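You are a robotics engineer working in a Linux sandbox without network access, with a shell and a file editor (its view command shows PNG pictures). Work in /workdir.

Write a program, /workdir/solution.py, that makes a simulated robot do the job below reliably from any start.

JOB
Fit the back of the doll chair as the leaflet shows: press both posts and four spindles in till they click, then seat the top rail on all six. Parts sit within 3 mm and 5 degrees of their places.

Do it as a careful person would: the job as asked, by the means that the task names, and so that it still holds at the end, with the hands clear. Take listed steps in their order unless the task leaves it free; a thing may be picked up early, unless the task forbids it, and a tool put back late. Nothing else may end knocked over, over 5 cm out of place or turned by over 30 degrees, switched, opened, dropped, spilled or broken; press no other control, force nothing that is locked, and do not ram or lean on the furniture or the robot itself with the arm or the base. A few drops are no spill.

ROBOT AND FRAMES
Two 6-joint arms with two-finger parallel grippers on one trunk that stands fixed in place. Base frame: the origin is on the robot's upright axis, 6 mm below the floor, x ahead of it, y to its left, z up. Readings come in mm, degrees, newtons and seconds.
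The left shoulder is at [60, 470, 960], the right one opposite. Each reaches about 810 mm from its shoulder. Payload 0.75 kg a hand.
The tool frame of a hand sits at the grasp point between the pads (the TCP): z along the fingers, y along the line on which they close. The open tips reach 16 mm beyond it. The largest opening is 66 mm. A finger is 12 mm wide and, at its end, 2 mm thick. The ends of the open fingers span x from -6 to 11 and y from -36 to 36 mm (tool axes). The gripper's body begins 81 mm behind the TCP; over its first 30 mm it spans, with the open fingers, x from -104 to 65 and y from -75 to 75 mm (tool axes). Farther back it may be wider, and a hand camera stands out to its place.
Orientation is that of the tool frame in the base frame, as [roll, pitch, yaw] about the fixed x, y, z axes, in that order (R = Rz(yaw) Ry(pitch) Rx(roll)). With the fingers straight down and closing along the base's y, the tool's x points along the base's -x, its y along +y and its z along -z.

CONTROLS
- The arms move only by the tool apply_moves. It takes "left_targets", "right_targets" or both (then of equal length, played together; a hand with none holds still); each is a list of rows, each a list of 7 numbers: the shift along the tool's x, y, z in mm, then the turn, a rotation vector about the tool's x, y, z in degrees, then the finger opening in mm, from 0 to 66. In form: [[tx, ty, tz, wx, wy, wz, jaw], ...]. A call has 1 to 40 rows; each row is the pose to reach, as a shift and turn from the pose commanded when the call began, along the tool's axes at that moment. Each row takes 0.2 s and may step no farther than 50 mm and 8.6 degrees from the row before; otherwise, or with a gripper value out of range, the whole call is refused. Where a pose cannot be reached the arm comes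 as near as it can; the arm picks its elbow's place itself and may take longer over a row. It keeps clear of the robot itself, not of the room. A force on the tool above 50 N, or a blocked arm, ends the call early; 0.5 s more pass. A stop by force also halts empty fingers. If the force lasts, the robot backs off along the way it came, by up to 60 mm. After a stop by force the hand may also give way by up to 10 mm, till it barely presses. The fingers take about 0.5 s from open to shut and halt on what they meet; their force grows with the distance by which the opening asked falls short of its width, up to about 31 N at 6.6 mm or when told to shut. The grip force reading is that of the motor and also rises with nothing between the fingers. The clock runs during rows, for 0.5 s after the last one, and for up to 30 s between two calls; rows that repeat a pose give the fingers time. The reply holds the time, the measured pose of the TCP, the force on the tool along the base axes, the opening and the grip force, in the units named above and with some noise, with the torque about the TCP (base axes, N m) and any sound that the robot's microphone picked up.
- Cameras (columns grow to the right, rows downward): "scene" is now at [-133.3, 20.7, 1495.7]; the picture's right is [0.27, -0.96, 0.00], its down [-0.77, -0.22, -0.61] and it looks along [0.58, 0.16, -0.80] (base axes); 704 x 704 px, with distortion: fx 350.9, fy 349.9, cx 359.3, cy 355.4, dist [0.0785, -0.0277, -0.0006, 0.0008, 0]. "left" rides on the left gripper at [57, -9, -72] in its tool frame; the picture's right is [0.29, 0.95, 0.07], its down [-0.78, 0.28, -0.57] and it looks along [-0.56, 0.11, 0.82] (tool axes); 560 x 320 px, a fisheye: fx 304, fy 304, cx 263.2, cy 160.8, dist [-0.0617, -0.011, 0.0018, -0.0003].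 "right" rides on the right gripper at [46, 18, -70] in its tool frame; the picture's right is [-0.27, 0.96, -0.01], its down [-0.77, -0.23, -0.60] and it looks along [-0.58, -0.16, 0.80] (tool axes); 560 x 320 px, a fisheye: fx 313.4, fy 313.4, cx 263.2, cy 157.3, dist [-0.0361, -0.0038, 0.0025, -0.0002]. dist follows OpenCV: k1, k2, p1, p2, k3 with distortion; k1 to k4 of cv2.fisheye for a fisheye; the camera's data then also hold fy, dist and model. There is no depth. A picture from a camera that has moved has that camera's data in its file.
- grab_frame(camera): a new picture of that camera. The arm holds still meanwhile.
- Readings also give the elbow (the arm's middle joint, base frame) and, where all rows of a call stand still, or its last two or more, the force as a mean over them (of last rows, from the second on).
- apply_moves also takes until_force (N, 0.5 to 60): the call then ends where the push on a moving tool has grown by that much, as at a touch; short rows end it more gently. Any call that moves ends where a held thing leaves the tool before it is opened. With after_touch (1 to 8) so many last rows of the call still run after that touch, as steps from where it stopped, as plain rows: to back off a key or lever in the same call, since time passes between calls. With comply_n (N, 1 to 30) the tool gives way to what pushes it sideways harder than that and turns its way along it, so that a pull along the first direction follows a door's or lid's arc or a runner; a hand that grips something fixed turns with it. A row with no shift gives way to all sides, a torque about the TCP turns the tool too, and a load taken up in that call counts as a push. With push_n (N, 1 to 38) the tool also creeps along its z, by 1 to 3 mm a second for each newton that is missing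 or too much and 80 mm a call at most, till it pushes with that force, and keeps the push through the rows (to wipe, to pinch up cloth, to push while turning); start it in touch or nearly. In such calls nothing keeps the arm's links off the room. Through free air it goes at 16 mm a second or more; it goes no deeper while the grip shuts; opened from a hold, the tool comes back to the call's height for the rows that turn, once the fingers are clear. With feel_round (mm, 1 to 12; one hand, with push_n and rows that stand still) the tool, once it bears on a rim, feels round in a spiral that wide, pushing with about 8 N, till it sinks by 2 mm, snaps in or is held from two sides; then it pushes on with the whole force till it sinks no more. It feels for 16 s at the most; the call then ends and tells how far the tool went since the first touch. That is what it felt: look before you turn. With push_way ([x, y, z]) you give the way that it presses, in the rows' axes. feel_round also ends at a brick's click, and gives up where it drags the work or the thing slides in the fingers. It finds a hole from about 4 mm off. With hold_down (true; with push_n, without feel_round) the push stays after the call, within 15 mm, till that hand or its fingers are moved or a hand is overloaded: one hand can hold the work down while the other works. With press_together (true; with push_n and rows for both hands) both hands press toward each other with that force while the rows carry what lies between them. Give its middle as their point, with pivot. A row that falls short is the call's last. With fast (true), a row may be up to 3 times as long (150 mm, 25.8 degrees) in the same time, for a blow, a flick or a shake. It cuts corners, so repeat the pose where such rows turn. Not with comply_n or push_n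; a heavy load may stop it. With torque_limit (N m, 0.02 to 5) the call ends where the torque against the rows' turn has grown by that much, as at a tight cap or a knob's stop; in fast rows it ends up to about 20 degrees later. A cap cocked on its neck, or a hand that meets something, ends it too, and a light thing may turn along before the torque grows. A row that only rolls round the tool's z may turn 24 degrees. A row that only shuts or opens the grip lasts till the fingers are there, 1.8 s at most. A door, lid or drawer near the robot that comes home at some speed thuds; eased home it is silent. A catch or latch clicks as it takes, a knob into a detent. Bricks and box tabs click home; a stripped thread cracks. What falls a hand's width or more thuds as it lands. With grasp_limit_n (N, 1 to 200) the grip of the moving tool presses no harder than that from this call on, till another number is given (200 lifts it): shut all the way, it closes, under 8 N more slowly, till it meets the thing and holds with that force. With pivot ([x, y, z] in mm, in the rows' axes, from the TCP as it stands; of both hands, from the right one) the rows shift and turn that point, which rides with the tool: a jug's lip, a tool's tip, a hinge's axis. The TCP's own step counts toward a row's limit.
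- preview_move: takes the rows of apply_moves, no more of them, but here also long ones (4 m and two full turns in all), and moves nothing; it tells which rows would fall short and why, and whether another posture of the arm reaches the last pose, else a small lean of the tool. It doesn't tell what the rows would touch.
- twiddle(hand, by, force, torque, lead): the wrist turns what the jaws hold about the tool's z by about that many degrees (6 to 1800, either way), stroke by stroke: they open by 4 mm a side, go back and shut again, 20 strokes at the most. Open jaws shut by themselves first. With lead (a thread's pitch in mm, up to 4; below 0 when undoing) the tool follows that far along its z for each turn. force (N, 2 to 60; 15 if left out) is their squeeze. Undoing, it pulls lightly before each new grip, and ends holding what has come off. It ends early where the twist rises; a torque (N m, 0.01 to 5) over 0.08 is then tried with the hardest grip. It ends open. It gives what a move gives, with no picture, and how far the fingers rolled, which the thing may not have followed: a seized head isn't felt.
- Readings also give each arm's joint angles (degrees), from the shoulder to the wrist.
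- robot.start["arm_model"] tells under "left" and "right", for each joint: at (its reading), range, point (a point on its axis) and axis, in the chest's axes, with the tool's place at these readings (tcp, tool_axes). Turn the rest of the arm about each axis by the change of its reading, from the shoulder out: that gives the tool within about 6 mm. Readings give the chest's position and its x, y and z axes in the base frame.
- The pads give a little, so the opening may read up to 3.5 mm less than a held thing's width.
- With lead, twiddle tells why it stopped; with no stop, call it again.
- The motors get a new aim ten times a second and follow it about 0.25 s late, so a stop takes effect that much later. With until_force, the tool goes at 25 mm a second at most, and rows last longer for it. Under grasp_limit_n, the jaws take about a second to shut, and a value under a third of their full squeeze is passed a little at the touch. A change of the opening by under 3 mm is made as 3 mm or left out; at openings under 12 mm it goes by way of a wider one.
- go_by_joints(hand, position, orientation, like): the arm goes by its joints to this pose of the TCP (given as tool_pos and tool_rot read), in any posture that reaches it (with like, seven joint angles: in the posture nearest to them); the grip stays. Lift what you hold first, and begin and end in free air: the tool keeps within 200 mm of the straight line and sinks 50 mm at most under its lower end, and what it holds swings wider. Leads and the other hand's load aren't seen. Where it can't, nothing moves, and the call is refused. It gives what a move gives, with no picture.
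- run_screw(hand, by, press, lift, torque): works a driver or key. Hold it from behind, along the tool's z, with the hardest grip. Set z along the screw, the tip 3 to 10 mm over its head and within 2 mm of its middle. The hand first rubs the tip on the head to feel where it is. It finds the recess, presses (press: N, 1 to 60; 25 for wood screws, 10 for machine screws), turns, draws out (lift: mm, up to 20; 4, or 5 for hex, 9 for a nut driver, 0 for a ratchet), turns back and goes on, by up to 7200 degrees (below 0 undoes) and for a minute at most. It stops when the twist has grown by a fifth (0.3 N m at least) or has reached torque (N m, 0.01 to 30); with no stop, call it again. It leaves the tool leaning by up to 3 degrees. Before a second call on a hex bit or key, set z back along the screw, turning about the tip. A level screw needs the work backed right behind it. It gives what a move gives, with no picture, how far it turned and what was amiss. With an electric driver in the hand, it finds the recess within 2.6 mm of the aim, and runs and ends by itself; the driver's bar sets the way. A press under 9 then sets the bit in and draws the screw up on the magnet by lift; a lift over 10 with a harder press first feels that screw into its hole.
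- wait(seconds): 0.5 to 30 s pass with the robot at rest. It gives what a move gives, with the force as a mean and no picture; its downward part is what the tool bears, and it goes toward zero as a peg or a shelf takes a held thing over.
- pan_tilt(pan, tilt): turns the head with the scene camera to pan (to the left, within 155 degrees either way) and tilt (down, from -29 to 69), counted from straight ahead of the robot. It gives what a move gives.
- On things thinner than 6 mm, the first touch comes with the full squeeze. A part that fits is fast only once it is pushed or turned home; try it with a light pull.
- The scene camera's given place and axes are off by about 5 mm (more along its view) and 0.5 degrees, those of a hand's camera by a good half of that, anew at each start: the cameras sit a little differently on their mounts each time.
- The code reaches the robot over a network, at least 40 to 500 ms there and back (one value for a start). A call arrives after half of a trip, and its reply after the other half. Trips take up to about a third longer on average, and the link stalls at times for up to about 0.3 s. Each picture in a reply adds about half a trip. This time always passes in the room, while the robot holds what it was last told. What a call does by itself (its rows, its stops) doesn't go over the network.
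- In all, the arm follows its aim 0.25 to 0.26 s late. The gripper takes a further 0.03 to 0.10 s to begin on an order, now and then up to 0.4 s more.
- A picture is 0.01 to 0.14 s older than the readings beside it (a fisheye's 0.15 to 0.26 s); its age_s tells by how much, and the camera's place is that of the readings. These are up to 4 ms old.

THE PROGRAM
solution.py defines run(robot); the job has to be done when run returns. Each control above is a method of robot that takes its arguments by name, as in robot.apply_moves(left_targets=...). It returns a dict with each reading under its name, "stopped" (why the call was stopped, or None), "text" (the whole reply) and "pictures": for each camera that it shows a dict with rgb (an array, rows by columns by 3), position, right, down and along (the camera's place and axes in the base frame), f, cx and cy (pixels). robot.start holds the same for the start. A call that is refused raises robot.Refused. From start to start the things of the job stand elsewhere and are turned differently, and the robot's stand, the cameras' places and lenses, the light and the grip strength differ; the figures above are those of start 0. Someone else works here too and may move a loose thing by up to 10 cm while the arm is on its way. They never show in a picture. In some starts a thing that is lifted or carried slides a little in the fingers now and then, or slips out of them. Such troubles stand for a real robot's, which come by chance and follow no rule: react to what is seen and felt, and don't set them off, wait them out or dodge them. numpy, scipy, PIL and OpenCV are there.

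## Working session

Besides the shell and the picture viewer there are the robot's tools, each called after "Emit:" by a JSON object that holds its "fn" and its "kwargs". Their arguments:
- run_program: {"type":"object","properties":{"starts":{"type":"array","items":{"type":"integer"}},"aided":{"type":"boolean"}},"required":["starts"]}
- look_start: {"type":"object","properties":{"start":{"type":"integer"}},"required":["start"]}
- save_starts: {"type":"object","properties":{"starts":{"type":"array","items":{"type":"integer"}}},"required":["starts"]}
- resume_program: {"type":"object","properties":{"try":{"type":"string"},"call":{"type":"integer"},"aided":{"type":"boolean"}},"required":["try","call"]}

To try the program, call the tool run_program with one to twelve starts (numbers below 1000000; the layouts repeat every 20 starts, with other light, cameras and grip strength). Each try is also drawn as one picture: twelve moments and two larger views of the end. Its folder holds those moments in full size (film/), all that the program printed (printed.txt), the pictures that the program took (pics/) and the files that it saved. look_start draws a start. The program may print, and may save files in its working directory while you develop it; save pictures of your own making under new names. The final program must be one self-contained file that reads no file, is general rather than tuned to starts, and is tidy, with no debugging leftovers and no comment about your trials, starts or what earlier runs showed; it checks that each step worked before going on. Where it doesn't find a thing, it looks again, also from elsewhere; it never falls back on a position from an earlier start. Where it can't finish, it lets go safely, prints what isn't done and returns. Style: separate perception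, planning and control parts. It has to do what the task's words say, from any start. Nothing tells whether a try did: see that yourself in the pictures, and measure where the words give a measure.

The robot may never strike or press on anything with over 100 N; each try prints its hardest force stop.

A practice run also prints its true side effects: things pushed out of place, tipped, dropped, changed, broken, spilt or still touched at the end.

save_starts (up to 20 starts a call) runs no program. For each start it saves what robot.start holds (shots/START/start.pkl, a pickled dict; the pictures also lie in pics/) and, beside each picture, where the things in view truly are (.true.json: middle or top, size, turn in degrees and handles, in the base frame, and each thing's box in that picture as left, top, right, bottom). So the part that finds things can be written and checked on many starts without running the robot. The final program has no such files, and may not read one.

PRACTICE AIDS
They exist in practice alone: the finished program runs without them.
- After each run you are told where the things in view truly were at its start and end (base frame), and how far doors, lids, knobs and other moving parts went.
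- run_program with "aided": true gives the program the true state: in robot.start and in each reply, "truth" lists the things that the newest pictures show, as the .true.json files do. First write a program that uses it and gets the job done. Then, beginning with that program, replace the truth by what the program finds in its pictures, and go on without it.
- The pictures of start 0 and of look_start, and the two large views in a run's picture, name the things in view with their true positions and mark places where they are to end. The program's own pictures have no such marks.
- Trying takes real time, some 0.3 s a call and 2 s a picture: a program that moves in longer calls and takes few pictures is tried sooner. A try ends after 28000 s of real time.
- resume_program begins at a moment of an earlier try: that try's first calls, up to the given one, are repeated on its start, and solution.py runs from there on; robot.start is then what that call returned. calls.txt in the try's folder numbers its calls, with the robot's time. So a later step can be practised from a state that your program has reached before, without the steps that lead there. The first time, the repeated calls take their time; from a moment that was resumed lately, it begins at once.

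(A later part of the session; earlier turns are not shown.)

```bash
cd /workdir && ls -la . src dev && wc -l src/*.py && cat src/10_geometry.py src/20_shapes.py
```

```text
.:
total 88
drwxr-xr-x  9 agent agent  4096 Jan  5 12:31 .
drwxr-xr-x 22 root  root   4096 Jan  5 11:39 ..
drwxr-xr-x  2 agent agent  4096 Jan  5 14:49 dev
drwxr-xr-x  2 agent agent  4096 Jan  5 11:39 pics
drwxr-xr-x  7 agent agent  4096 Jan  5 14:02 runs
drwxr-xr-x 22 agent agent  4096 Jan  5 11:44 shots
-rw-r--r--  1 agent agent 51480 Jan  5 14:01 solution.py
drwxr-xr-x  2 agent agent  4096 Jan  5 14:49 src
drwxr-xr-x  3 agent agent  4096 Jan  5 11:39 start0
drwxr-xr-x  2 agent agent  4096 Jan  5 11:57 v

dev:
total 45364
drwxr-xr-x 2 agent agent     4096 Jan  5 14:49 .
drwxr-xr-x 9 agent agent     4096 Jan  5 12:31 ..
-rw-r--r-- 1 agent agent      594 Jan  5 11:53 a1.py
-rw-r--r-- 1 agent agent      295 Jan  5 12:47 a10.py
-rw-r--r-- 1 agent agent      330 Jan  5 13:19 a11.py
-rw-r--r-- 1 agent agent     2064 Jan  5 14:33 a12.py
-rw-r--r-- 1 agent agent      409 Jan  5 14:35 a13.py
-rw-r--r-- 1 agent agent      548 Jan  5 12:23 a2.py
-rw-r--r-- 1 agent agent      768 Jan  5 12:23 a3.py
-rw-r--r-- 1 agent agent      554 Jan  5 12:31 a4.py
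-rw-r--r-- 1 agent agent     1612 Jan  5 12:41 a5.py
-rw-r--r-- 1 agent agent     1229 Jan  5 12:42 a6.py
-rw-r--r-- 1 agent agent      533 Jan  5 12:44 a7.py
-rw-r--r-- 1 agent agent     1176 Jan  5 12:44 a8.py
-rw-r--r-- 1 agent agent      807 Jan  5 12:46 a9.py
-rw-r--r-- 1 agent agent     2178 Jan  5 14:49 b1.py
-rw-r--r-- 1 agent agent 46300547 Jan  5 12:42 ba.pkl
-rw-r--r-- 1 agent agent     3136 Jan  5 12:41 ba.py
-rw-r--r-- 1 agent agent     1851 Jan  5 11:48 base0.py
-rw-r--r-- 1 agent agent     2501 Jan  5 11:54 base1.py
-rw-r--r-- 1 agent agent     1648 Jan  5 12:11 cam.py
-rw-r--r-- 1 agent agent     1179 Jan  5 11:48 e1.py
-rw-r--r-- 1 agent agent     1417 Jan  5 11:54 e2.py
-rw-r--r-- 1 agent agent    16837 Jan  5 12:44 err0.pkl
-rw-r--r-- 1 agent agent     2607 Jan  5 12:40 fing.py
-rw-r--r-- 1 agent agent     1939 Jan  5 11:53 kin.py
-rw-r--r-- 1 agent agent     1978 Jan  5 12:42 lib.py
-rw-r--r-- 1 agent agent     1399 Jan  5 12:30 reach.py
-rw-r--r-- 1 agent agent      663 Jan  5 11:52 tile.py
-rw-r--r-- 1 agent agent     7148 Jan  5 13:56 x0.py
-rw-r--r-- 1 agent agent     1243 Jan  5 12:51 x1.py
-rw-r--r-- 1 agent agent      672 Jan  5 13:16 x2.py
-rw-r--r-- 1 agent agent     1652 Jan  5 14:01 x3.py

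src:
total 104
drwxr-xr-x 2 agent agent  4096 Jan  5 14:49 .
drwxr-xr-x 9 agent agent  4096 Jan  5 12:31 ..
-rw-r--r-- 1 agent agent 11171 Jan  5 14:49 10_geometry.py
-rw-r--r-- 1 agent agent  3677 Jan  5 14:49 20_shapes.py
-rw-r--r-- 1 agent agent  6428 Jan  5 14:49 30_picture.py
-rw-r--r-- 1 agent agent 10011 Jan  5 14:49 40_fit.py
-rw-r--r-- 1 agent agent  8542 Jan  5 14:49 50_world.py
-rw-r--r-- 1 agent agent  6808 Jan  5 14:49 55_search.py
-rw-r--r-- 1 agent agent 16394 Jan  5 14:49 60_plan.py
-rw-r--r-- 1 agent agent  5827 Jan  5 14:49 70_arm.py
-rw-r--r-- 1 agent agent 10909 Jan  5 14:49 80_job.py
  266 src/10_geometry.py
   61 src/20_shapes.py
  121 src/30_picture.py
  177 src/40_fit.py
  163 src/50_world.py
  126 src/55_search.py
  326 src/60_plan.py
  115 src/70_arm.py
  236 src/80_job.py
 1591 total
import copy
import itertools
from collections import namedtuple
from functools import cached_property, lru_cache

import cv2
import numpy as np
from scipy import ndimage
from scipy.sparse.csgraph import dijkstra
from scipy.spatial import ConvexHull
from scipy.spatial.transform import Rotation

# ======================================================================================
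# Geometry: poses are 4 x 4 matrices, lengths are in mm, angles in degrees
# ======================================================================================

UP = np.array([0.0, 0.0, 1.0])


def unit(v):
    return v / (np.linalg.norm(v, axis=-1, keepdims=True) + 1e-12)


def shift(x=0.0, y=0.0, z=0.0):
    return np.array([[1, 0, 0, x], [0, 1, 0, y], [0, 0, 1, z], [0, 0, 0, 1.0]])


def cos_sin(angle):
    return np.cos(np.radians(angle)), np.sin(np.radians(angle))


def turn_x(angle):
    c, s = cos_sin(angle)
    return np.array([[1, 0, 0, 0], [0, c, -s, 0], [0, s, c, 0], [0, 0, 0, 1.0]])


def turn_y(angle):
    c, s = cos_sin(angle)
    return np.array([[c, 0, s, 0], [0, 1, 0, 0], [-s, 0, c, 0], [0, 0, 0, 1.0]])


def turn_z(angle):
    c, s = cos_sin(angle)
    return np.array([[c, -s, 0, 0], [s, c, 0, 0], [0, 0, 1, 0], [0, 0, 0, 1.0]])


def sized(scale):
    return np.diag([scale, scale, scale, 1.0])


def from_twist(twist):
    """The pose of a shift (first three numbers) and a rotation vector (last three)."""
    pose = shift(*twist[:3])
    pose[:3, :3] = cv2.Rodrigues(np.radians(np.asarray(twist[3:], float)))[0]
    return pose


def to_twist(pose):
    return np.r_[pose[:3, 3], Rotation.from_matrix(pose[:3, :3]).as_rotvec(degrees=True)]


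def inverse(pose):
    return np.linalg.inv(pose)


def rigid(pose):
    """The pose without its change of size."""
    return pose @ sized(1 / np.linalg.norm(pose[:3, 0]))


def bearing(vector):
    return np.degrees(np.arctan2(vector[1], vector[0]))


def carry(pose, points):
    return np.asarray(points, float) @ pose[:3, :3].T + pose[:3, 3]


def angle_between(a, b):
    return np.degrees(np.arccos(np.clip(unit(a) @ unit(b), -1, 1)))


def wrapped(angle, period=360.0):
    return (angle + period / 2) % period - period / 2


# What a picture shows just inside an edge.
PAINT, FOLD, CREAM, WOOD, BLACK = range(5)

Edges = namedtuple("Edges", "points along outward kind")


class Block:
    """A convex solid, given by its corners."""

    def __init__(self, corners, kind):
        self.corners = np.array(corners, float)
        self.kind = kind
        hull = ConvexHull(self.corners)
        self.planes = np.unique(hull.equations.round(6), axis=0)
        self.ridges = []
        for face, neighbours in enumerate(hull.neighbors):
            for k, other in enumerate(neighbours):
                first, second = hull.equations[face, :3], hull.equations[other, :3]
                if other > face and first @ second < 0.99999:
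                    a, b = self.corners[np.delete(hull.simplices[face], k)]
                    upper, lower = (first, second) if first[2] >= second[2] else (second, first)
                    self.ridges.append((a, b, upper, lower))

    @classmethod
    def box(cls, xs, ys, zs, kind):
        return cls(list(itertools.product(xs, ys, zs)), kind)

    def wire(self, spacing):
        """Points along all ridges."""
        return np.vstack([np.linspace(a, b, int(np.linalg.norm(b - a) / spacing) + 2)
                          for a, b, _, _ in self.ridges])

    def edges(self, eye):
        """The outline, and the folds between a painted top and its sides, as seen from eye."""
        rows = []
        for a, b, upper, lower in self.ridges:
            sees_upper, sees_lower = (eye - a) @ upper > 0, (eye - a) @ lower > 0
            if sees_upper != sees_lower:
                outward, kind = upper + lower, self.kind
            elif sees_upper and self.kind == PAINT and upper[2] - lower[2] > 0.6:
                outward, kind = lower - upper, FOLD
            else:
                continue
            count = int(np.linalg.norm(b - a)) + 1
            points = a + np.outer((np.arange(count) + 0.5) / count, b - a)
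            rows.append(np.c_[points, np.tile([*unit(b - a), *outward, kind], (count, 1))])
        rows = np.vstack(rows) if rows else np.zeros((0, 10))
        return Edges(rows[:, :3], rows[:, 3:6], rows[:, 6:9], rows[:, 9].astype(int))

    def hides(self, eye, points, margin):
        """Which of the points lie behind this solid, grown by margin."""
        at_eye = self.planes[:, :3] @ eye + self.planes[:, 3] - margin
        rate = (points - eye) @ self.planes[:, :3].T
        crossing = -at_eye / np.where(np.abs(rate) < 1e-9, 1e-9, rate)
        enters = np.where(rate < -1e-9, crossing, 0).max(axis=1)
        leaves = np.where(rate >= -1e-9, crossing, 1).min(axis=1)
        return np.maximum(enters, 0) < np.minimum(leaves, 1)

    def distance(self, points):
        return (points @ self.planes[:, :3].T + self.planes[:, 3]).max(axis=1)


class Turned:
    """A turned stick along z, with its lower shoulder at z = 0 and a bare tenon at each end."""

    def __init__(self, body, tenon_radius, tip_radius, kind):
        self.kind = kind
        self.tenon_radius, self.shaft_radius = tenon_radius, body[-1][1]
        tenon = [(0.0, tenon_radius), (TENON - TAPER, tenon_radius), (TENON, tip_radius)]
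        self.profile = np.array([(-z, r) for z, r in tenon[::-1]] + body
                                + [(STICK + z, r) for z, r in tenon])
        self.heights = np.arange(-TENON + 0.5, STICK + TENON, 1.0)
        self.planes = np.array([(*cos_sin(angle), 0, -tenon_radius) for angle in range(0, 360, 45)]
                               + [(0, 0, -1, -TENON), (0, 0, 1, -STICK - TENON)])

    def radius(self, z):
        return np.interp(z, *self.profile.T)

    def wire(self, spacing):
        z = np.r_[-TENON, np.linspace(0.01, STICK - 0.01, int(STICK / spacing) + 2),
                  STICK + TENON - TAPER, STICK + TENON]
        return np.vstack([np.c_[self.radius(z) * c, self.radius(z) * s, z]
                          for c, s in map(cos_sin, range(0, 360, 45))])

    def edges(self, eye):
        """Both flanks and the rims of the tips and shoulders, as seen from eye."""
        far, toward = np.hypot(eye[0], eye[1]) + 1e-6, np.arctan2(eye[1], eye[0])
        z = self.heights
        r = self.radius(z)
        slope = (self.radius(z + 0.2) - self.radius(z - 0.2)) / 0.4
        cosine = (r - slope * (z - eye[2])) / far
        kind = np.where((z > 0) & (z < STICK), self.kind, WOOD)
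        rows = []
        for side in (1, -1):
            angle = toward + side * np.arccos(np.clip(cosine, -1, 1))
            c, s = np.cos(angle), np.sin(angle)
            flank = np.c_[r * c, r * s, z, slope * c, slope * s, np.ones_like(z), c, s, -slope, kind]
            rows.append(flank[np.abs(cosine) < 0.9])
        for index, facing, kind in ((0, -1, WOOD), (3, -1, self.kind), (-4, 1, self.kind), (-1, 1, WOOD)):
            height, rim = self.profile[index]
            turn = np.arange(-1.2, 1.21, 1 / rim)
            turn -= turn.mean()
            face_seen = (eye[2] - height) * facing > 0
            if face_seen and kind != WOOD:
                turn = turn[np.abs(np.sin(turn)) * rim > self.tenon_radius + 0.7]
            angle = toward + turn + np.pi * face_seen
            c, s, one = np.cos(angle), np.sin(angle), np.ones_like(angle)
            rows.append(np.c_[rim * c, rim * s, height * one, -s, c, 0 * one,
                              0 * one, 0 * one, facing * one, kind * one])
        rows = np.vstack(rows)
        sight = unit(eye - rows[:, :3])
        probes = rows[:, None, :3] + sight[:, None] * np.array([-12, -6, 3, 6, 12, 20])[:, None]
        rows = rows[self.distance(probes).min(axis=1) > -0.05]
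        return Edges(rows[:, :3], unit(rows[:, 3:6]), rows[:, 6:9], rows[:, 9].astype(int))

    def hides(self, eye, points, margin):
        way = points - eye
        share = np.clip(-(way[:, :2] @ eye[:2]) / ((way[:, :2] ** 2).sum(axis=1) + 1e-9), 0, 1)
        return self.distance(eye + way * share[:, None]) < margin

    def distance(self, points):
        z = points[..., 2]
        return np.maximum(np.hypot(points[..., 0], points[..., 1]) - self.radius(z),
                          np.maximum(-TENON - z, z - STICK - TENON))


class Kinematics:
    """An arm's six joints: waist, shoulder, elbow, forearm roll, wrist bend, wrist roll."""

    LOW = np.array([-150.0, -90.0, 22.0, -165.0, 5.0, -168.0])
    HIGH = np.array([150.0, 68.5, 166.0, 165.0, 120.0, 168.0])
    UPPER_ARM = np.array([59.55, 0.0, 300.0])
    FOREARM, HAND = 300.0, 199.75

    def __init__(self, side):
        self.mirror = -1 if side == "left" else 1
        self.shoulder = np.array([60.0, -470.0 * self.mirror, 960.0])

    def frames(self, q):
        """The frames behind the shoulder, the elbow and the wrist's bend, and the tool's."""
        shoulder = shift(*self.shoulder) @ turn_z(self.mirror * q[0]) @ turn_y(q[1])
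        elbow = shoulder @ shift(*self.UPPER_ARM) @ turn_y(q[2])
        wrist = elbow @ shift(z=self.FOREARM) @ turn_z(self.mirror * q[3]) @ turn_y(q[4])
        return shoulder, elbow, wrist, wrist @ shift(z=self.HAND) @ turn_z(self.mirror * q[5])

    def tool(self, q):
        return self.frames(q)[3]

    def jacobian(self, q, point):
        """The shift of a point that rides with the tool, and the tool's turn, per degree of each joint."""
        shoulder, elbow, wrist, _ = self.frames(q)
        axes = np.array([self.mirror * UP, shoulder[:3, 1], elbow[:3, 1],
                         self.mirror * elbow[:3, 2], wrist[:3, 1], self.mirror * wrist[:3, 2]])
        origins = np.array([frame[:3, 3] for frame in (shoulder, shoulder, elbow, wrist, wrist, wrist)])
        return np.vstack([np.radians(np.cross(axes, point - origins)).T, axes.T])

    def joints(self, tool):
        """The joint angles for a tool pose, with the elbow up and the wrist bent forward, or None."""
        wrist = tool[:3, 3] - self.HAND * tool[:3, 2] - self.shoulder
        upper, fore = np.linalg.norm(self.UPPER_ARM), self.FOREARM
        cosine = (wrist @ wrist - upper ** 2 - fore ** 2) / (2 * upper * fore)
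        if abs(cosine) > 1:
            return None
        bend, crank = np.arccos(cosine), np.arctan2(self.UPPER_ARM[0], self.UPPER_ARM[2])
        lean = (np.arctan2(np.hypot(*wrist[:2]), wrist[2])
                - np.arctan2(fore * np.sin(bend), upper + fore * cosine))
        waist, (shoulder, elbow) = bearing(wrist), np.degrees([lean - crank, bend + crank])
        m = (turn_z(waist) @ turn_y(shoulder + elbow))[:3, :3].T @ tool[:3, :3]
        roll, flex, spin = bearing(m[:, 2]), angle_between(m[:, 2], UP), bearing((-m[2, 0], m[2, 1]))
        return np.array([self.mirror * waist, shoulder, elbow, self.mirror * roll, flex, self.mirror * spin])

    def allows(self, q):
        return bool(np.all(q >= self.LOW) and np.all(q <= self.HIGH))


def attitude(heading, dip):
    """The tool's turn with its fingers along heading, dipped below the level, the camera underneath."""
    return turn_z(heading) @ turn_y(90 + dip)


# ======================================================================================
# The shapes of the kit (at a nominal size; its true size is measured) and of the hands.
# The chair's frame: origin in the middle of the seat's top, x toward the back, z up.
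# ======================================================================================

STICK, TENON, TAPER = 92.0, 12.65, 4.5
POST = Turned([(0.0, 7.2), (3.0, 8.0), (8.0, 6.7), (14.0, 8.8), (21.0, 9.6), (30.0, 8.6), (38.0, 6.7),
               (41.0, 8.3), (45.0, 7.25), (STICK, 7.25)], 4.5, 2.6, PAINT)
SPINDLE = Turned([(0.0, 5.6), (3.0, 6.4), (8.0, 5.1), (14.0, 7.2), (21.0, 8.0), (30.0, 7.0), (38.0, 5.2),
                  (41.0, 6.7), (45.0, 5.6), (STICK, 5.6)], 3.2, 1.6, CREAM)
SEAT = Block.box((-72.7, 72.7), (-83.85, 83.85), (-15.6, 0), PAINT)
RAIL_HEIGHT = 38.0
RAIL = Block([(x, 83.85 * u, z) for x in (-9.55, 9.55) for u in np.linspace(-1, 1, 13)
              for z in (0, RAIL_HEIGHT - 16 * u * u)], PAINT)
BACK_X = 53.7
HOLES = np.array([(BACK_X, y, 0.0) for y in (64.85, 37.2, 12.4, -12.4, -37.2, -64.85)])
HOLE_RADII = np.array([4.8, 3.5, 3.5, 3.5, 3.5, 4.8])
BOARD_Z, STAND_Z = -107.3, -89.4
STANDS = np.array([(x, y, STAND_Z) for x, y in ((-87.3, 257.5), (-87.3, 181.4), (-87.3, -161.8),
                                               (-87.3, -237.8), (7.7, -161.8), (7.7, -237.8))])
STAND_BLOCKS = (Block.box((-112, -63), (157, 282), (BOARD_Z, STAND_Z), WOOD),
                Block.box((-112, 32), (-262, -137), (BOARD_Z, STAND_Z), WOOD))
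LEGS = Block([(a * x, b * y, z) for x, y, z in ((62, 72, -17), (85, 93, BOARD_Z))
              for a in (1, -1) for b in (1, -1)], PAINT)
TABLE_Z = BOARD_Z - 20
BOARD = Block.box((-164, 122), (-314, 314), (TABLE_Z - 50, BOARD_Z), WOOD)
TABLE = Block.box((-500, 500), (-900, 900), (TABLE_Z - 200, TABLE_Z), WOOD)
LEAFLET_SPACE = Block([(x, y, z) for x, z in ((130, TABLE_Z), (215, 140), (400, 140), (400, TABLE_Z))
                       for y in (-560, 560)], CREAM)

ROBOT_BLOCKS = (Block.box((-300, 165), (-650, 650), (600, 838), BLACK),
                *(Block.box((-120, 135), (y - 80, y + 80), (800, 1000), BLACK) for y in (470, -470)))
HAND_BLOCKS = (Block.box((-38, 38), (-75, 75), (-112, -79), BLACK),
               Block.box((-32, 32), (-32, 32), (-215, -112), BLACK),
               Block.box((-106, -30), (-25, 25), (-130, -78), BLACK))
HAND_CAMERA = Block.box((-13, 13), (-13, 13), (-28, -1), BLACK)
FOREARM = Block.box((-28, 28), (-45, 45), (-20, 315), BLACK)


class Finger(Block):
    """A finger in the tool's frame with the jaws shut; side is the sign of its y."""

    def __init__(self, side):
        self.flip = np.array([1, side, 1])
        sections = ((17, 7.6, -2.4, 0.2, 1.9), (-26, 16.2, -17.8, 4.4, 20.4), (-52, 23.0, -28.0, 7.0, 26.0),
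                    (-81, 24.0, -28.0, 0.0, 26.0))
        super().__init__(self.flip * [(x, y, z) for z, *spans in sections for x in spans[:2] for y in spans[2:]],
                         BLACK)

    def edges(self, eye):
        """The three ridges that the hand's own camera sees as the finger's outline."""
        ridges = (((8.19, 3.16, 14.0), (14.23, 16.06, -16.0), (1, 1, 0), 30),
                  ((-3.36, 0.47, 14.0), (-15.62, 3.84, -20.0), (-1, -1, 0), 30),
                  ((-1.5, 0.24, 16.88), (6.0, 0.24, 17.1), (0, -1, 1), 8))
        rows = np.vstack([np.c_[np.linspace(a, b, count), np.tile([*unit(np.subtract(b, a)), *outward], (count, 1))]
                          for a, b, outward, count in ridges]) * np.tile(self.flip, 3)
        return Edges(rows[:, :3], rows[:, 3:6], rows[:, 6:], np.full(len(rows), BLACK))


FINGERS = {1: Finger(1), -1: Finger(-1)}
```

```bash
cd /workdir && cat src/30_picture.py src/40_fit.py
```

```text
# ======================================================================================
# Perception, part 1: what a single picture shows
# ======================================================================================


def ramp(value, low, high):
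    return np.clip((value - low) / (high - low), 0, 1)


def paintness(rgb):
    """Above zero for the kit's blue-green paint, below zero for wood."""
    red, green, blue = rgb[..., 0], rgb[..., 1], rgb[..., 2]
    return (0.65 * green + 0.35 * blue - red) / (0.65 * green + 0.35 * blue + red + 20)


class Picture:
    """A picture with its lens. Points are given in the camera's frame."""

    def __init__(self, data):
        self.rgb = np.asarray(data["rgb"], np.float32)
        self.size = np.array(self.rgb.shape[1::-1])
        self.focal = np.array([data["f"], data.get("fy", data["f"])])
        self.centre = np.array([data["cx"], data["cy"]])
        self.dist = np.array(data.get("dist", np.zeros(5)), float)
        self.fisheye = data.get("model") == "fisheye"
        self.told_pose = shift(*data["position"])
        axes = np.array([data["right"], data["down"], data["along"]]).T
        self.told_pose[:3, :3] = Rotation.from_matrix(axes).as_matrix()

    def project(self, points):
        k = self.dist
        if self.fisheye:
            off = np.hypot(points[..., 0], points[..., 1]) + 1e-9
            angle = np.arctan2(off, points[..., 2])
            a2 = np.minimum(angle, 1.4) ** 2
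            bent = angle * (1 + a2 * (k[0] + a2 * (k[1] + a2 * (k[2] + a2 * k[3]))))
            return points[..., :2] * (bent / off)[..., None] * self.focal + self.centre
        depth = np.maximum(points[..., 2], 1.0)
        x, y = points[..., 0] / depth, points[..., 1] / depth
        r2 = np.minimum(x * x + y * y, 3.0)
        grow = 1 + r2 * (k[0] + r2 * (k[1] + r2 * k[4]))
        return np.stack([x * grow + 2 * k[2] * x * y + k[3] * (r2 + 2 * x * x),
                         y * grow + 2 * k[3] * x * y + k[2] * (r2 + 2 * y * y)], -1) * self.focal + self.centre

    def rays(self, pixels):
        matrix = np.array([[self.focal[0], 0, self.centre[0]], [0, self.focal[1], self.centre[1]], [0, 0, 1]])
        undistort = cv2.fisheye.undistortPoints if self.fisheye else cv2.undistortPoints
        flat = undistort(np.array(pixels, float).reshape(-1, 1, 2), matrix, self.dist)[:, 0]
        return unit(np.c_[flat, np.ones(len(flat))])

    def covers(self, points, border=3):
        pixels = self.project(points)
        inside = np.all((pixels >= border) & (pixels <= self.size - 1 - border), axis=-1)
        return inside & (unit(points)[..., 2] > 0.57)

    def colours(self, pixels):
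        """The colours at a two-dimensional array of pixel places."""
        pixels = pixels.astype(np.float32)
        return cv2.remap(self.rgb, pixels[..., 0], pixels[..., 1], cv2.INTER_LINEAR,
                         borderMode=cv2.BORDER_REPLICATE)

    def edge_candidates(self, pixels, normals, kind, reach):
        """Searches along each normal for edges that suit the kind.

        Gives two tables with a column for each whole step from -reach to reach: how well an edge
        there suits (0 where there is none), and its exact offset.
        """
        steps = np.arange(-reach - 3, reach + 4)
        line = pixels[:, None] + normals[:, None] * steps[:, None]
        across = (normals[:, ::-1] * [1, -1])[:, None]
        colour = sum(self.colours(line + k * across) for k in (-1.2, 0, 1.2)) / 3
        light, paint = colour.mean(axis=2), paintness(colour)
        change = np.gradient(colour, axis=1)
        grey = change.mean(axis=2)
        strength = np.sqrt(grey ** 2 + 2.0 * ((change - grey[..., None]) ** 2).sum(axis=2))
        before, here, after = strength[:, 2:-4], strength[:, 3:-3], strength[:, 4:-2]
        light_in, light_out, paint_in, paint_out = light[:, 1:-5], light[:, 5:-1], paint[:, 1:-5], paint[:, 5:-1]
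        painted = ramp(paint_in, 0.04, 0.10)
        bare = (1 - ramp(paint_in, 0.08, 0.16)) * ramp(light_in, 25, 45)
        darker_out = ramp((light_in - light_out) / (light_in + 10), 0.03, 0.2)
        suits = np.choose(kind[:, None], [
            painted * (0.4 + 0.6 * ramp(paint_in - paint_out, 0.02, 0.10)),
            painted * ramp(paint_out, 0.02, 0.08) * darker_out,
            bare,
            bare * (0.4 + 0.6 * ramp(paint_out - paint_in, 0.0, 0.05)),
            (1 - ramp(light_in, 90, 140)) * ramp(light_out - light_in, 5, 25)])
        peak = (here >= before) & (here > after)
        inside = np.all((line[:, 3:-3] >= 2) & (line[:, 3:-3] <= self.size - 3), axis=-1)
        score = peak * inside * suits * here ** 2 / (here ** 2 + 5.0 ** 2)
        exact = steps[3:-3] + np.clip(0.5 * (after - before) / (2 * here - before - after + 1e-6), -0.5, 0.5)
        return score, exact

    @cached_property
    def dark_spots(self):
        """The middles and areas of small dark spots with paint all round: empty holes in the seat."""
        light = cv2.GaussianBlur(self.rgb[..., 1], (0, 0), 0.6)
        width = 55 if self.fisheye else 9
        ground = cv2.morphologyEx(light, cv2.MORPH_CLOSE, np.ones((width // 2 | 1, width), np.uint8))
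        depth = 1 - light / (ground + 1)
        paint = paintness(self.rgb)
        labels, _ = ndimage.label(depth > 0.36)
        spots = []
        for number, box in enumerate(ndimage.find_objects(labels), 1):
            rows, columns = (slice(part.start - 4, part.stop + 4) for part in box)
            if (min(rows.start, columns.start) < 0 or rows.stop > self.size[1] or columns.stop > self.size[0]
                    or max(rows.stop - rows.start, columns.stop - columns.start) > width + 12):
                continue
            away = ndimage.distance_transform_edt(labels[rows, columns] != number)
            ring = (away > 1.5) & (away < 3.1)
            if np.mean(paint[rows, columns][ring] > 0.07) < 0.9:
                continue
            local = 1 - light[rows, columns] / np.median(light[rows, columns][ring])
            deepest = local[away == 0].max()
            if deepest < 0.3 or local[ring].max() > 0.6 * deepest:
                continue
            weight = ramp(local, 0.25 * deepest, 0.6 * deepest) * (away < 2.1)
            row, column = ndimage.center_of_mass(weight)
            spots.append((columns.start + column, rows.start + row, weight.sum()))
        return np.array(spots).reshape(-1, 3)


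# ======================================================================================
# Perception, part 2: fitting known shapes to a picture
# ======================================================================================

# margin: how far round a body nothing else is trusted to be in view; holes: (middle, radius) of empty ones.
Body = namedtuple("Body", "name shape margin holes", defaults=(1.5, ()))
Fit = namedtuple("Fit", "state covariance found expected surprise merit")


class Marks:
    """The edge points and holes of the sought bodies that a picture should show at one state.

    Each mark is one row: a pixel, the direction in which it is measured, and how far it moves
    that way for each variable of the state. A hole makes two rows.
    """

    SPACING = 4

    def __init__(self, picture, bodies, sought, poses, slopes):
        self.picture, self.bodies, self.poses = picture, bodies, poses
        self.backs = inverse(poses)
        edges, holes = [np.zeros((0, 10))], [np.zeros((0, 10))]
        for index, body in enumerate(bodies):
            if body.name in sought:
                edges.append(self.edge_rows(index))
                holes += [self.hole_rows(index, *hole) for hole in body.holes]
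        self.edge_count = sum(map(len, edges))
        rows = np.vstack(edges + holes)
        points, self.pixels, self.normals = rows[:, :3], rows[:, 3:5], rows[:, 5:7]
        self.kind, self.owner, self.area = rows[:, 7].astype(int), rows[:, 8].astype(int), rows[:, 9]
        points = np.c_[points, np.ones(len(points))]
        seen = np.einsum("nij,nj->ni", poses[self.owner, :3], points)
        gradient = np.stack([((picture.project(seen + 0.01 * axis) - picture.project(seen)) * self.normals)
                             .sum(axis=1) / 0.01 for axis in np.eye(3)], axis=1)
        self.slopes = np.einsum("ni,knij,nj->nk", gradient, slopes[:, self.owner, :3], points, optimize=True)
        self.noise = np.hypot(1.0, 0.5 * picture.focal[0] / np.linalg.norm(seen, axis=1))
        self.noise[self.edge_count:] /= 5
        self.worth = np.where(np.arange(len(rows)) < self.edge_count, 1.0, 5.0)

    def in_view(self, index, points):
        seen = carry(self.poses[index], points)
        free = self.picture.covers(seen)
        for other, (body, back) in enumerate(zip(self.bodies, self.backs)):
            if other != index and free.any():
                free[free] = ~body.shape.hides(back[:3, 3], carry(back, seen[free]), body.margin)
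        return free

    def edge_rows(self, index):
        edges = self.bodies[index].shape.edges(self.backs[index][:3, 3])
        free = self.in_view(index, edges.points)
        points, along, outward, kind = (part[free] for part in edges)
        pixels, ahead, outside = (self.picture.project(carry(self.poses[index], points + 0.1 * step))
                                  for step in (0, along, outward))
        normals = unit((ahead - pixels)[:, ::-1] * [1, -1])
        normals *= np.sign((normals * (outside - pixels)).sum(axis=1, keepdims=True))
        spacing = self.SPACING if self.picture.fisheye else 2
        _, kept = np.unique(np.c_[pixels // spacing, normals.round()], axis=0, return_index=True)
        return np.c_[points, pixels, normals, kind, np.full(len(kind), index), np.zeros(len(kind))][kept]

    def hole_rows(self, index, middle, radius):
        rim = middle + radius * np.array([(*cos_sin(angle), 0) for angle in range(0, 360, 20)])
        if unit(self.backs[index][:3, 3] - middle)[2] < 0.12 or not self.in_view(index, rim).all():
            return np.zeros((0, 10))
        m = cv2.moments(self.picture.project(carry(self.poses[index], rim)).astype(np.float32))
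        return np.array([(*middle, m["m10"] / m["m00"], m["m01"] / m["m00"], *normal, 0, index, m["m00"])
                         for normal in np.eye(2)])

    def search(self, reach):
        """Collects, for each mark, the best few places in the picture where it may truly be."""
        count = self.edge_count
        score, exact = self.picture.edge_candidates(self.pixels[:count], self.normals[:count],
                                                    self.kind[:count], reach)
        best = np.argsort(-score, axis=1)[:, :2 + reach // 8]
        self.scores = np.take_along_axis(score, best, 1).astype(np.float32)
        self.offsets = np.take_along_axis(exact, best, 1).astype(np.float32)
        spots = np.vstack([self.picture.dark_spots, (-1e3, -1e3, 1)])
        self.spot_offsets = spots[:, :2] - self.pixels[count:, None]
        ratio = (spots[:, 2] + 12) / (self.area[count:, None] + 12)
        self.spot_scores = (ratio > 0.6) & (ratio < 2.0)

    def match(self, moved, blur):
        """For rows of supposed shifts of the marks: the matching offsets, and how good each match is."""
        count = self.edge_count
        fits = self.scores * np.exp(-0.5 * ((self.offsets - moved[:, :count, None].astype(np.float32)) / blur) ** 2)
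        offsets = self.offsets[np.arange(count), fits.argmax(axis=2)]
        holes = np.repeat(moved[:, count:].reshape(len(moved), -1, 2), 2, axis=1)
        misses = np.linalg.norm(self.spot_offsets - holes[:, :, None], axis=3)
        spot_fits = self.spot_scores * np.exp(-0.5 * (misses / blur) ** 2)
        spots = self.spot_offsets[np.arange(holes.shape[1]), spot_fits.argmax(axis=2)]
        return (np.c_[offsets, (spots * self.normals[count:]).sum(axis=2)],
                np.c_[fits.max(axis=2), spot_fits.max(axis=2)])


class ShapeFitter:
    """Finds the state at which the sought bodies lie on their outlines in a picture.

    poses_at(state) gives each body's pose in the camera's frame. The state is searched in units of
    its own uncertainty, from many first guesses, and the best result is a Kalman update.
    """

    def __init__(self, picture, bodies, poses_at):
        self.picture, self.bodies, self.poses_at = picture, bodies, poses_at

    def marks(self, deviation):
        return Marks(self.picture, self.bodies, self.sought,
                     self.poses_at(self.state + self.root @ deviation), self.slopes)

    def prepare(self, sought, state, covariance):
        """Finds the few directions of the state that move the sought bodies, and gives their marks."""
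        values, vectors = np.linalg.eigh(covariance)
        root = (vectors * np.sqrt(np.abs(values)))[:, values > 1e-12]
        poses = self.poses_at(state)
        slopes = np.array([(self.poses_at(state + 1e-3 * column) - poses) / 1e-3 for column in root.T])
        chosen = [body.name in sought for body in self.bodies]
        basis, weights, _ = np.linalg.svd(slopes[:, chosen].reshape(len(slopes), -1), full_matrices=False)
        basis = basis[:, weights > 1e-5]
        self.sought, self.state = sought, state
        self.root, self.slopes = root @ basis, np.tensordot(basis.T, slopes, 1)
        return self.marks(np.zeros(basis.shape[1]))

    def narrowed(self, covariance, information):
        return covariance - self.root @ (np.eye(len(information)) - inverse(information)) @ self.root.T

    def foresee(self, sought, state, covariance):
        """The covariance that a good fit would leave."""
        marks = self.prepare(sought, state, covariance)
        information = (0.7 / marks.noise ** 2 * marks.slopes.T) @ marks.slopes
        return self.narrowed(covariance, information + np.eye(len(information)))

    def fit(self, sought, state, covariance):
        """The fit, or None if too little of the sought bodies is in view."""
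        marks = self.prepare(sought, state, covariance)
        if marks.edge_count < 12:
            return None
        results = [self.refine(guess, covariance) for guess in self.first_guesses(marks)]
        return max(filter(None, results), key=lambda fit: fit.merit, default=None)

    def first_guesses(self, marks):
        spread = np.percentile(np.linalg.norm(marks.slopes, axis=1), 90)
        marks.search(int(np.clip(3 * spread + 4, 6, 70)))
        size = marks.slopes.shape[1]
        guesses = np.random.default_rng(0).normal(size=(int(np.clip(25 * spread, 12, 300)), size)) * 1.2
        guesses[0] = 0
        for blur in np.geomspace(np.clip(0.7 * spread, 2.0, 12.0), 1.8, 7):
            offsets, fits = marks.match(guesses @ marks.slopes.T, blur)
            weighted = (fits * marks.worth / (2 * blur) ** 2)[:, None] * marks.slopes.T
            guesses = np.linalg.solve(weighted @ marks.slopes + np.eye(size), weighted @ offsets[..., None])[..., 0]
        moved = guesses @ marks.slopes.T
        merit = marks.match(moved, 1.8)[1] @ marks.worth - (guesses ** 2).sum(axis=1)
        chosen = []
        for k in np.argsort(-merit):
            if len(chosen) < 4 and all(np.abs(moved[k] - moved[other]).max() > 5 for other in chosen):
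                chosen.append(k)
        return guesses[chosen]

    def refine(self, deviation, covariance):
        identity = np.eye(len(deviation))
        for blurs in ((4.0, 3.0, 2.5), (2.5, 2.0, 1.5), (1.2, 1.0, 1.0)):
            marks = self.marks(deviation)
            if marks.edge_count < 12:
                return None
            marks.search(int(3 * blurs[0]))
            step = np.zeros_like(deviation)
            for blur in blurs:
                (offsets,), (fits,) = marks.match((marks.slopes @ step)[None], blur)
                weighted = fits / marks.noise ** 2 * marks.slopes.T
                information = weighted @ marks.slopes + identity
                step = np.linalg.solve(information, weighted @ offsets - deviation)
            deviation = deviation + step
        surprise = deviation @ deviation
        names = [body.name for body in self.bodies]
        found, expected = (dict(zip(names, np.bincount(marks.owner, share * marks.worth, len(names))))
                           for share in (fits > 0.3, 1.0))
        return Fit(self.state + self.root @ deviation, self.narrowed(covariance, information),
                   found, expected, surprise, (fits - 0.25) @ marks.worth - surprise)
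```

```bash
cd /workdir && cat src/50_world.py src/55_search.py
```

```text
# ======================================================================================
# Perception, part 3: one Kalman filter over the kit, the cameras and the arms' errors
# ======================================================================================


class Part:
    """A loose part. hole: the one it stands in; leeway: how far it may have moved unseen."""

    def __init__(self, name, shape):
        self.name, self.shape = name, shape
        self.hole, self.leeway, self.fitted, self.standing = None, None, False, False


class World:
    """A tree of frames, each with an uncertain twist against its parent; pictures narrow them down."""

    JOINT_OFFSETS = (0.8, 0.8, 1.0, 2.5, 1.8, 2.5)
    PLAY = np.array([0.6, 0.6, 0.6, 0.25, 0.25, 0.25])

    def __init__(self, arms, pictures):
        self.arms, self.parts = arms, []
        self.pictures = {camera: Picture(data) for camera, data in pictures.items()}
        self.state, self.covariance = np.zeros(0), np.zeros((0, 0))
        self.slots, self.links = {}, {}
        self.postures = {side: arm.q for side, arm in arms.items()}
        self.link("scene camera", None, self.pictures["scene"].told_pose, (4, 4, 9, 0.4, 0.4, 0.4))
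        for side, arm in arms.items():
            self.link(side + " base", None, np.eye(4), (2.5, 2.5, 2.5, 0.3, 0.3, 0.3),
                      about=shift(*arm.kinematics.shoulder))
            self.renew(side + " joints", self.JOINT_OFFSETS)
            self.link(side, side + " joints", np.eye(4), self.PLAY)
            self.link(side + " camera", side, inverse(arm.tool) @ self.pictures[side].told_pose,
                      (1.6, 1.6, 4.0, 0.2, 0.2, 0.2))

    def renew(self, name, spread):
        """Forgets all that is known about a group of variables."""
        if name not in self.slots:
            self.slots[name] = len(self.state) + np.arange(len(spread))
            self.state = np.pad(self.state, (0, len(spread)))
            self.covariance = np.pad(self.covariance, (0, len(spread)))
        self.loosen(name, spread, keep=0.0)

    def loosen(self, name, spread, keep=1.0):
        """Allows for a change of unknown direction in a group of variables."""
        factors, noise = np.ones_like(self.state), np.zeros_like(self.state)
        factors[self.slots[name]], noise[self.slots[name]] = keep, spread
        self.state = self.state * factors
        self.covariance = self.covariance * np.outer(factors, factors) + np.diag(noise ** 2)

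    def link(self, name, parent, rest, spread, about=None):
        """Puts a frame at rest in its parent; spread holds along and about the axes of about."""
        about = rest if about is None else about
        self.links = {**self.links, name: (parent, about, inverse(about) @ rest)}
        self.renew(name, spread)

    def place(self, part, parent, rest, spread, leeway, about=None):
        self.link(part.name, parent, rest, spread, about)
        part.leeway, part.hole, part.standing = leeway, None, False
        if part not in self.parts:
            self.parts = self.parts + [part]

    def move_arm(self, side, q):
        """The play of an arm is known the less, the farther it goes from where it was seen."""
        keep = np.exp(-np.linalg.norm(q - self.postures[side]) / 80)
        self.loosen(side, self.PLAY * np.sqrt(1 - keep ** 2), keep)
        self.postures = {**self.postures, side: q}

    def held_by(self, side):
        return next((part for part in self.parts if self.links[part.name][0] == side), None)

    def pose(self, name, state=None, known=None):
        state = self.state if state is None else state
        known = {None: np.eye(4)} if known is None else known
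        if name not in known:
            values = state[self.slots[name]]
            if name in self.links:
                parent, before, after = self.links[name]
                twist = from_twist(values[:6]) @ sized(1 + values[6]) if len(values) > 6 else from_twist(values)
                known[name] = self.pose(parent, state, known) @ before @ twist @ after
            else:
                side = name.split()[0]
                known[name] = (self.pose(side + " base", state, known)
                               @ self.arms[side].kinematics.tool(self.postures[side] + values))
        return known[name]

    def relative(self, name, other, state=None):
        return inverse(self.pose(other, state)) @ self.pose(name, state)

    def slopes(self, name, other, points):
        """How points of one frame move along x and y of another with each variable."""
        here = carry(self.relative(name, other), points)
        moved = [carry(self.relative(name, other, self.state + 1e-4 * step), points)
                 for step in np.eye(len(self.state))]
        return ((np.array(moved) - here) / 1e-4)[..., :2].transpose(1, 2, 0)

    def doubt(self, slopes, covariance=None):
        """The largest standard deviation of the points with these slopes."""
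        covariance = self.covariance if covariance is None else covariance
        return np.sqrt(np.linalg.eigvalsh(slopes @ covariance @ slopes.transpose(0, 2, 1)).max())

    def solids(self):
        """All that a picture may show: a body, the frame that carries it and its pose in that frame."""
        same, solids = np.eye(4), []
        for side, arm in self.arms.items():
            solids += [(Body(side + " fingers", finger), side, shift(y=sign * arm.gap / 2))
                       for sign, finger in FINGERS.items()]
            solids += [(Body(side + " hand", block, 2.0), side, same) for block in HAND_BLOCKS]
            solids += [(Body(side + " hand", HAND_CAMERA, 3.0), side + " camera", same),
                       (Body(side + " hand", FOREARM, 10.0), None, arm.kinematics.frames(self.postures[side])[1])]
        if "board" in self.links:
            filled = [part.hole for part in self.parts]
            holes = [hole for index, hole in enumerate(zip(HOLES, HOLE_RADII)) if index not in filled]
            solids += [(Body("seat", SEAT, 0.3, holes), "chair", same), (Body("legs", LEGS, 0.0), "chair", same)]
            solids += [(Body("stand", block, 0.3), "board", same) for block in STAND_BLOCKS]
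            solids += [(Body(part.name, part.shape, 1.0), part.name, same) for part in self.parts]
        return solids

    def fitter(self, camera):
        """A fitter for the camera's latest picture."""
        bodies, frames, places = zip(*(solid for solid in self.solids() if solid[0].name != camera + " hand"))
        places = np.array(places)

        def poses_at(state):
            known = {None: np.eye(4)}
            return (inverse(self.pose(camera + " camera", state, known))
                    @ np.array([self.pose(frame, state, known) for frame in frames]) @ places)

        return ShapeFitter(self.pictures[camera], bodies, poses_at)

    def take_picture(self, camera, data):
        self.pictures[camera] = Picture(data)
        if camera == "scene":
            self.links = {**self.links, "scene camera": (None, self.pictures[camera].told_pose, np.eye(4))}

    def match(self, camera, sought, movable=None, leeway=None):
        """Fits the sought bodies, also supposing that the frame movable has moved by about leeway.

        Takes in the better fit and gives it; gives False if the bodies aren't there, None if they are out of view.
        """
        fitter = self.fitter(camera)
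        fit = fitter.fit(sought, self.state, self.covariance)
        if fit is None or sum(fit.expected.values()) < 25:
            return None
        if movable and (fit.merit < 0.55 * sum(fit.expected.values()) or fit.surprise > 5):
            moved = copy.copy(self)
            moved.loosen(movable, leeway)
            other = fitter.fit(sought, moved.state, moved.covariance)
            if other and other.merit > fit.merit + 4 + 0.05 * abs(fit.merit):
                fit = other
        if sum(fit.found.values()) < 0.5 * sum(fit.expected.values()) or fit.surprise > 40:
            return False
        self.state, self.covariance = fit.state, fit.covariance
        return fit

    def match_kit(self, camera, leave_out=None):
        """Fits the seat and the sticks that stand on the board or in the chair."""
        names = {part.name for part in self.parts if (part.standing or part.fitted) and part is not leave_out}
        return self.match(camera, names | {"seat"}, "board", (8, 8, 0, 0, 0, 2, 0))

    def match_part(self, camera, part):
        return self.match(camera, {part.name}, part.name, part.leeway)


# ======================================================================================
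# Perception, part 4: finding things whose places aren't known
# ======================================================================================


class Search:
    """Slides silhouettes over a picture to get first guesses, and lets the fitter choose among them."""

    TILE = 64

    def __init__(self, world, camera):
        self.world, self.camera, self.picture = world, camera, world.pictures[camera]
        self.eye = world.pose(camera + " camera")
        self.paint = ramp(paintness(cv2.GaussianBlur(self.picture.rgb, (0, 0), 0.7)), 0.03, 0.10)

    def on_level(self, pixel, height):
        """The point at this height that the pixel shows, or None."""
        ray = self.eye[:3, :3] @ self.picture.rays([pixel])[0]
        far = (height - self.eye[2, 3]) / min(ray[2], -1e-6)
        return self.eye[:3, 3] + ray * far if 120 < far < 1400 else None

    def outlines(self, clouds, pose):
        view = inverse(self.eye) @ pose
        return [cv2.convexHull(self.picture.project(carry(view, cloud)).astype(np.float32))[:, 0] for cloud in clouds]

    @staticmethod
    def drawn(outlines, corner, size):
        mask = np.zeros(size[::-1], np.uint8)
        for outline in outlines:
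            cv2.fillConvexPoly(mask, np.round((outline - corner) * 8).astype(np.int32), 1, shift=3)
        return mask

    def sweep(self, evidence, clouds, lies):
        """The poses at which the evidence is high inside the clouds' silhouette and low round it, best first.

        lies: pairs of a height and a turn; the level place is searched for.
        """
        border, half, found = 300, self.TILE // 2, []
        padded = np.pad(evidence.astype(np.float32), border + self.TILE)
        for middle in itertools.product(*(range(half, size, self.TILE) for size in self.picture.size)):
            column, row = middle
            if (evidence[row - half:row + half, column - half:column + half] > 0.6).sum() < 20:
                continue
            for height, turn in lies:
                anchor = self.on_level(middle, height)
                if anchor is None:
                    continue
                outlines = self.outlines(clouds, shift(*anchor) @ turn)
                low, high = (f(np.vstack(outlines), axis=0).astype(int) + d for f, d in ((np.min, -5), (np.max, 6)))
                if np.abs([low - middle, high - middle]).max() > border:
                    continue
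                mask = self.drawn(outlines, low, high - low)
                ring = cv2.dilate(mask, np.ones((9, 9), np.uint8)) - mask
                (left, top), (right, bottom) = low + border + half, high + border + 3 * half
                response = cv2.matchTemplate(padded[top:bottom, left:right],
                                             (mask / mask.sum() - ring / ring.sum()).astype(np.float32), cv2.TM_CCORR)
                _, score, _, place = cv2.minMaxLoc(response)
                anchor = self.on_level(np.add(middle, place) - half, height)
                if anchor is not None and score > 0.2:
                    found.append((score, shift(*anchor) @ turn))
        return [pose for _, pose in sorted(found, key=lambda entry: -entry[0])]

    def choose(self, trials, sought):
        """Fits each supposed world and takes over the best one. Tells whether there was any."""
        fits = [(trial.match(self.camera, sought), trial) for trial in trials]
        fits = [(fit.merit, trial) for fit, trial in fits if fit and fit.merit > 0.2 * sum(fit.expected.values())]
        if fits:
            vars(self.world).update(vars(max(fits, key=lambda entry: entry[0])[1]))
        return bool(fits)

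    def find_kit(self, known_height):
        """Finds the board by the seat and the sticks, which ride with it."""
        world = self.world
        parts = [part for part in world.parts if part.standing or part.fitted]
        clouds = [SEAT.corners] + [carry(world.relative(part.name, "board"), part.shape.wire(40))
                                   for part in parts if part.shape.kind == PAINT]
        old = world.pose("board")
        size = sized(np.linalg.norm(old[:3, 0]))
        heights = [old[2, 3]] if known_height else range(740, 1000, 25)
        trials = []
        for pose in self.sweep(self.paint, clouds, [(height, turn_z(yaw) @ size) for height in heights
                                                    for yaw in range(-42, 43, 6)])[:5]:
            trial = copy.copy(world)
            trial.link("board", None, pose, (5, 5, 0.5, 0, 0, 3, 0.002 if known_height else 0.02))
            if not known_height:
                along = np.zeros_like(trial.state)
                along[trial.slots["board"][:3]] = 25 * unit(carry(inverse(pose), self.eye[:3, 3]))
                trial.covariance = trial.covariance + np.outer(along, along)
            trials.append(trial)
        return self.choose(trials, {part.name for part in parts} | {"seat"})

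    def unexplained(self, evidence, part):
        """The evidence, made neutral where known things are."""
        world = self.world
        outlines = [outline for body, frame, place in world.solids()
                    if body.name != part.name and body.shape.kind in (PAINT, CREAM)
                    for outline in self.outlines([body.shape.wire(40)], world.pose(frame) @ place)]
        known = cv2.dilate(self.drawn(outlines, 0, self.picture.size), np.ones((3, 3), np.uint8))
        return np.where(known, 0.4 * evidence, evidence)

    def find_rail(self, rail):
        world, trials = self.world, []
        board = world.pose("board")
        size = sized(np.linalg.norm(board[:3, 0]))
        lies = [(carry(board, (0, 0, level + 15))[2], turn_z(yaw) @ size @ shift(z=-15))
                for level in (BOARD_Z,) for yaw in range(0, 180, 6)]
        for pose in self.sweep(self.unexplained(self.paint, rail), [RAIL.corners], lies)[:5]:
            trial = copy.copy(world)
            trial.place(rail, "board", inverse(board) @ pose, (5, 5, 0.2, 0.1, 0.1, 4), (8, 8, 1, 1, 1, 6))
            trials.append(trial)
        return self.choose(trials, {rail.name})


def set_out_kit(world):
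    """Enters the chair and the sticks in their stands; where the board is remains to be found."""
    world.link("board", None, np.eye(4), np.zeros(7))
    world.link("chair", "board", np.eye(4), (0.4, 0.4, 0, 0, 0, 0.15))
    for number, stand in enumerate(STANDS):
        part = Part(f"post {number + 1}", POST) if number < 2 else Part(f"spindle {number - 1}", SPINDLE)
        world.place(part, "board", shift(*stand), (0.3, 0.3, 0.15, 0.3, 0.3, 0), (3, 3, 1, 3, 3, 0))
        part.standing = True
    rail = Part("top rail", RAIL)
    world.renew(rail.name, np.zeros(6))
    return list(world.parts), rail
```

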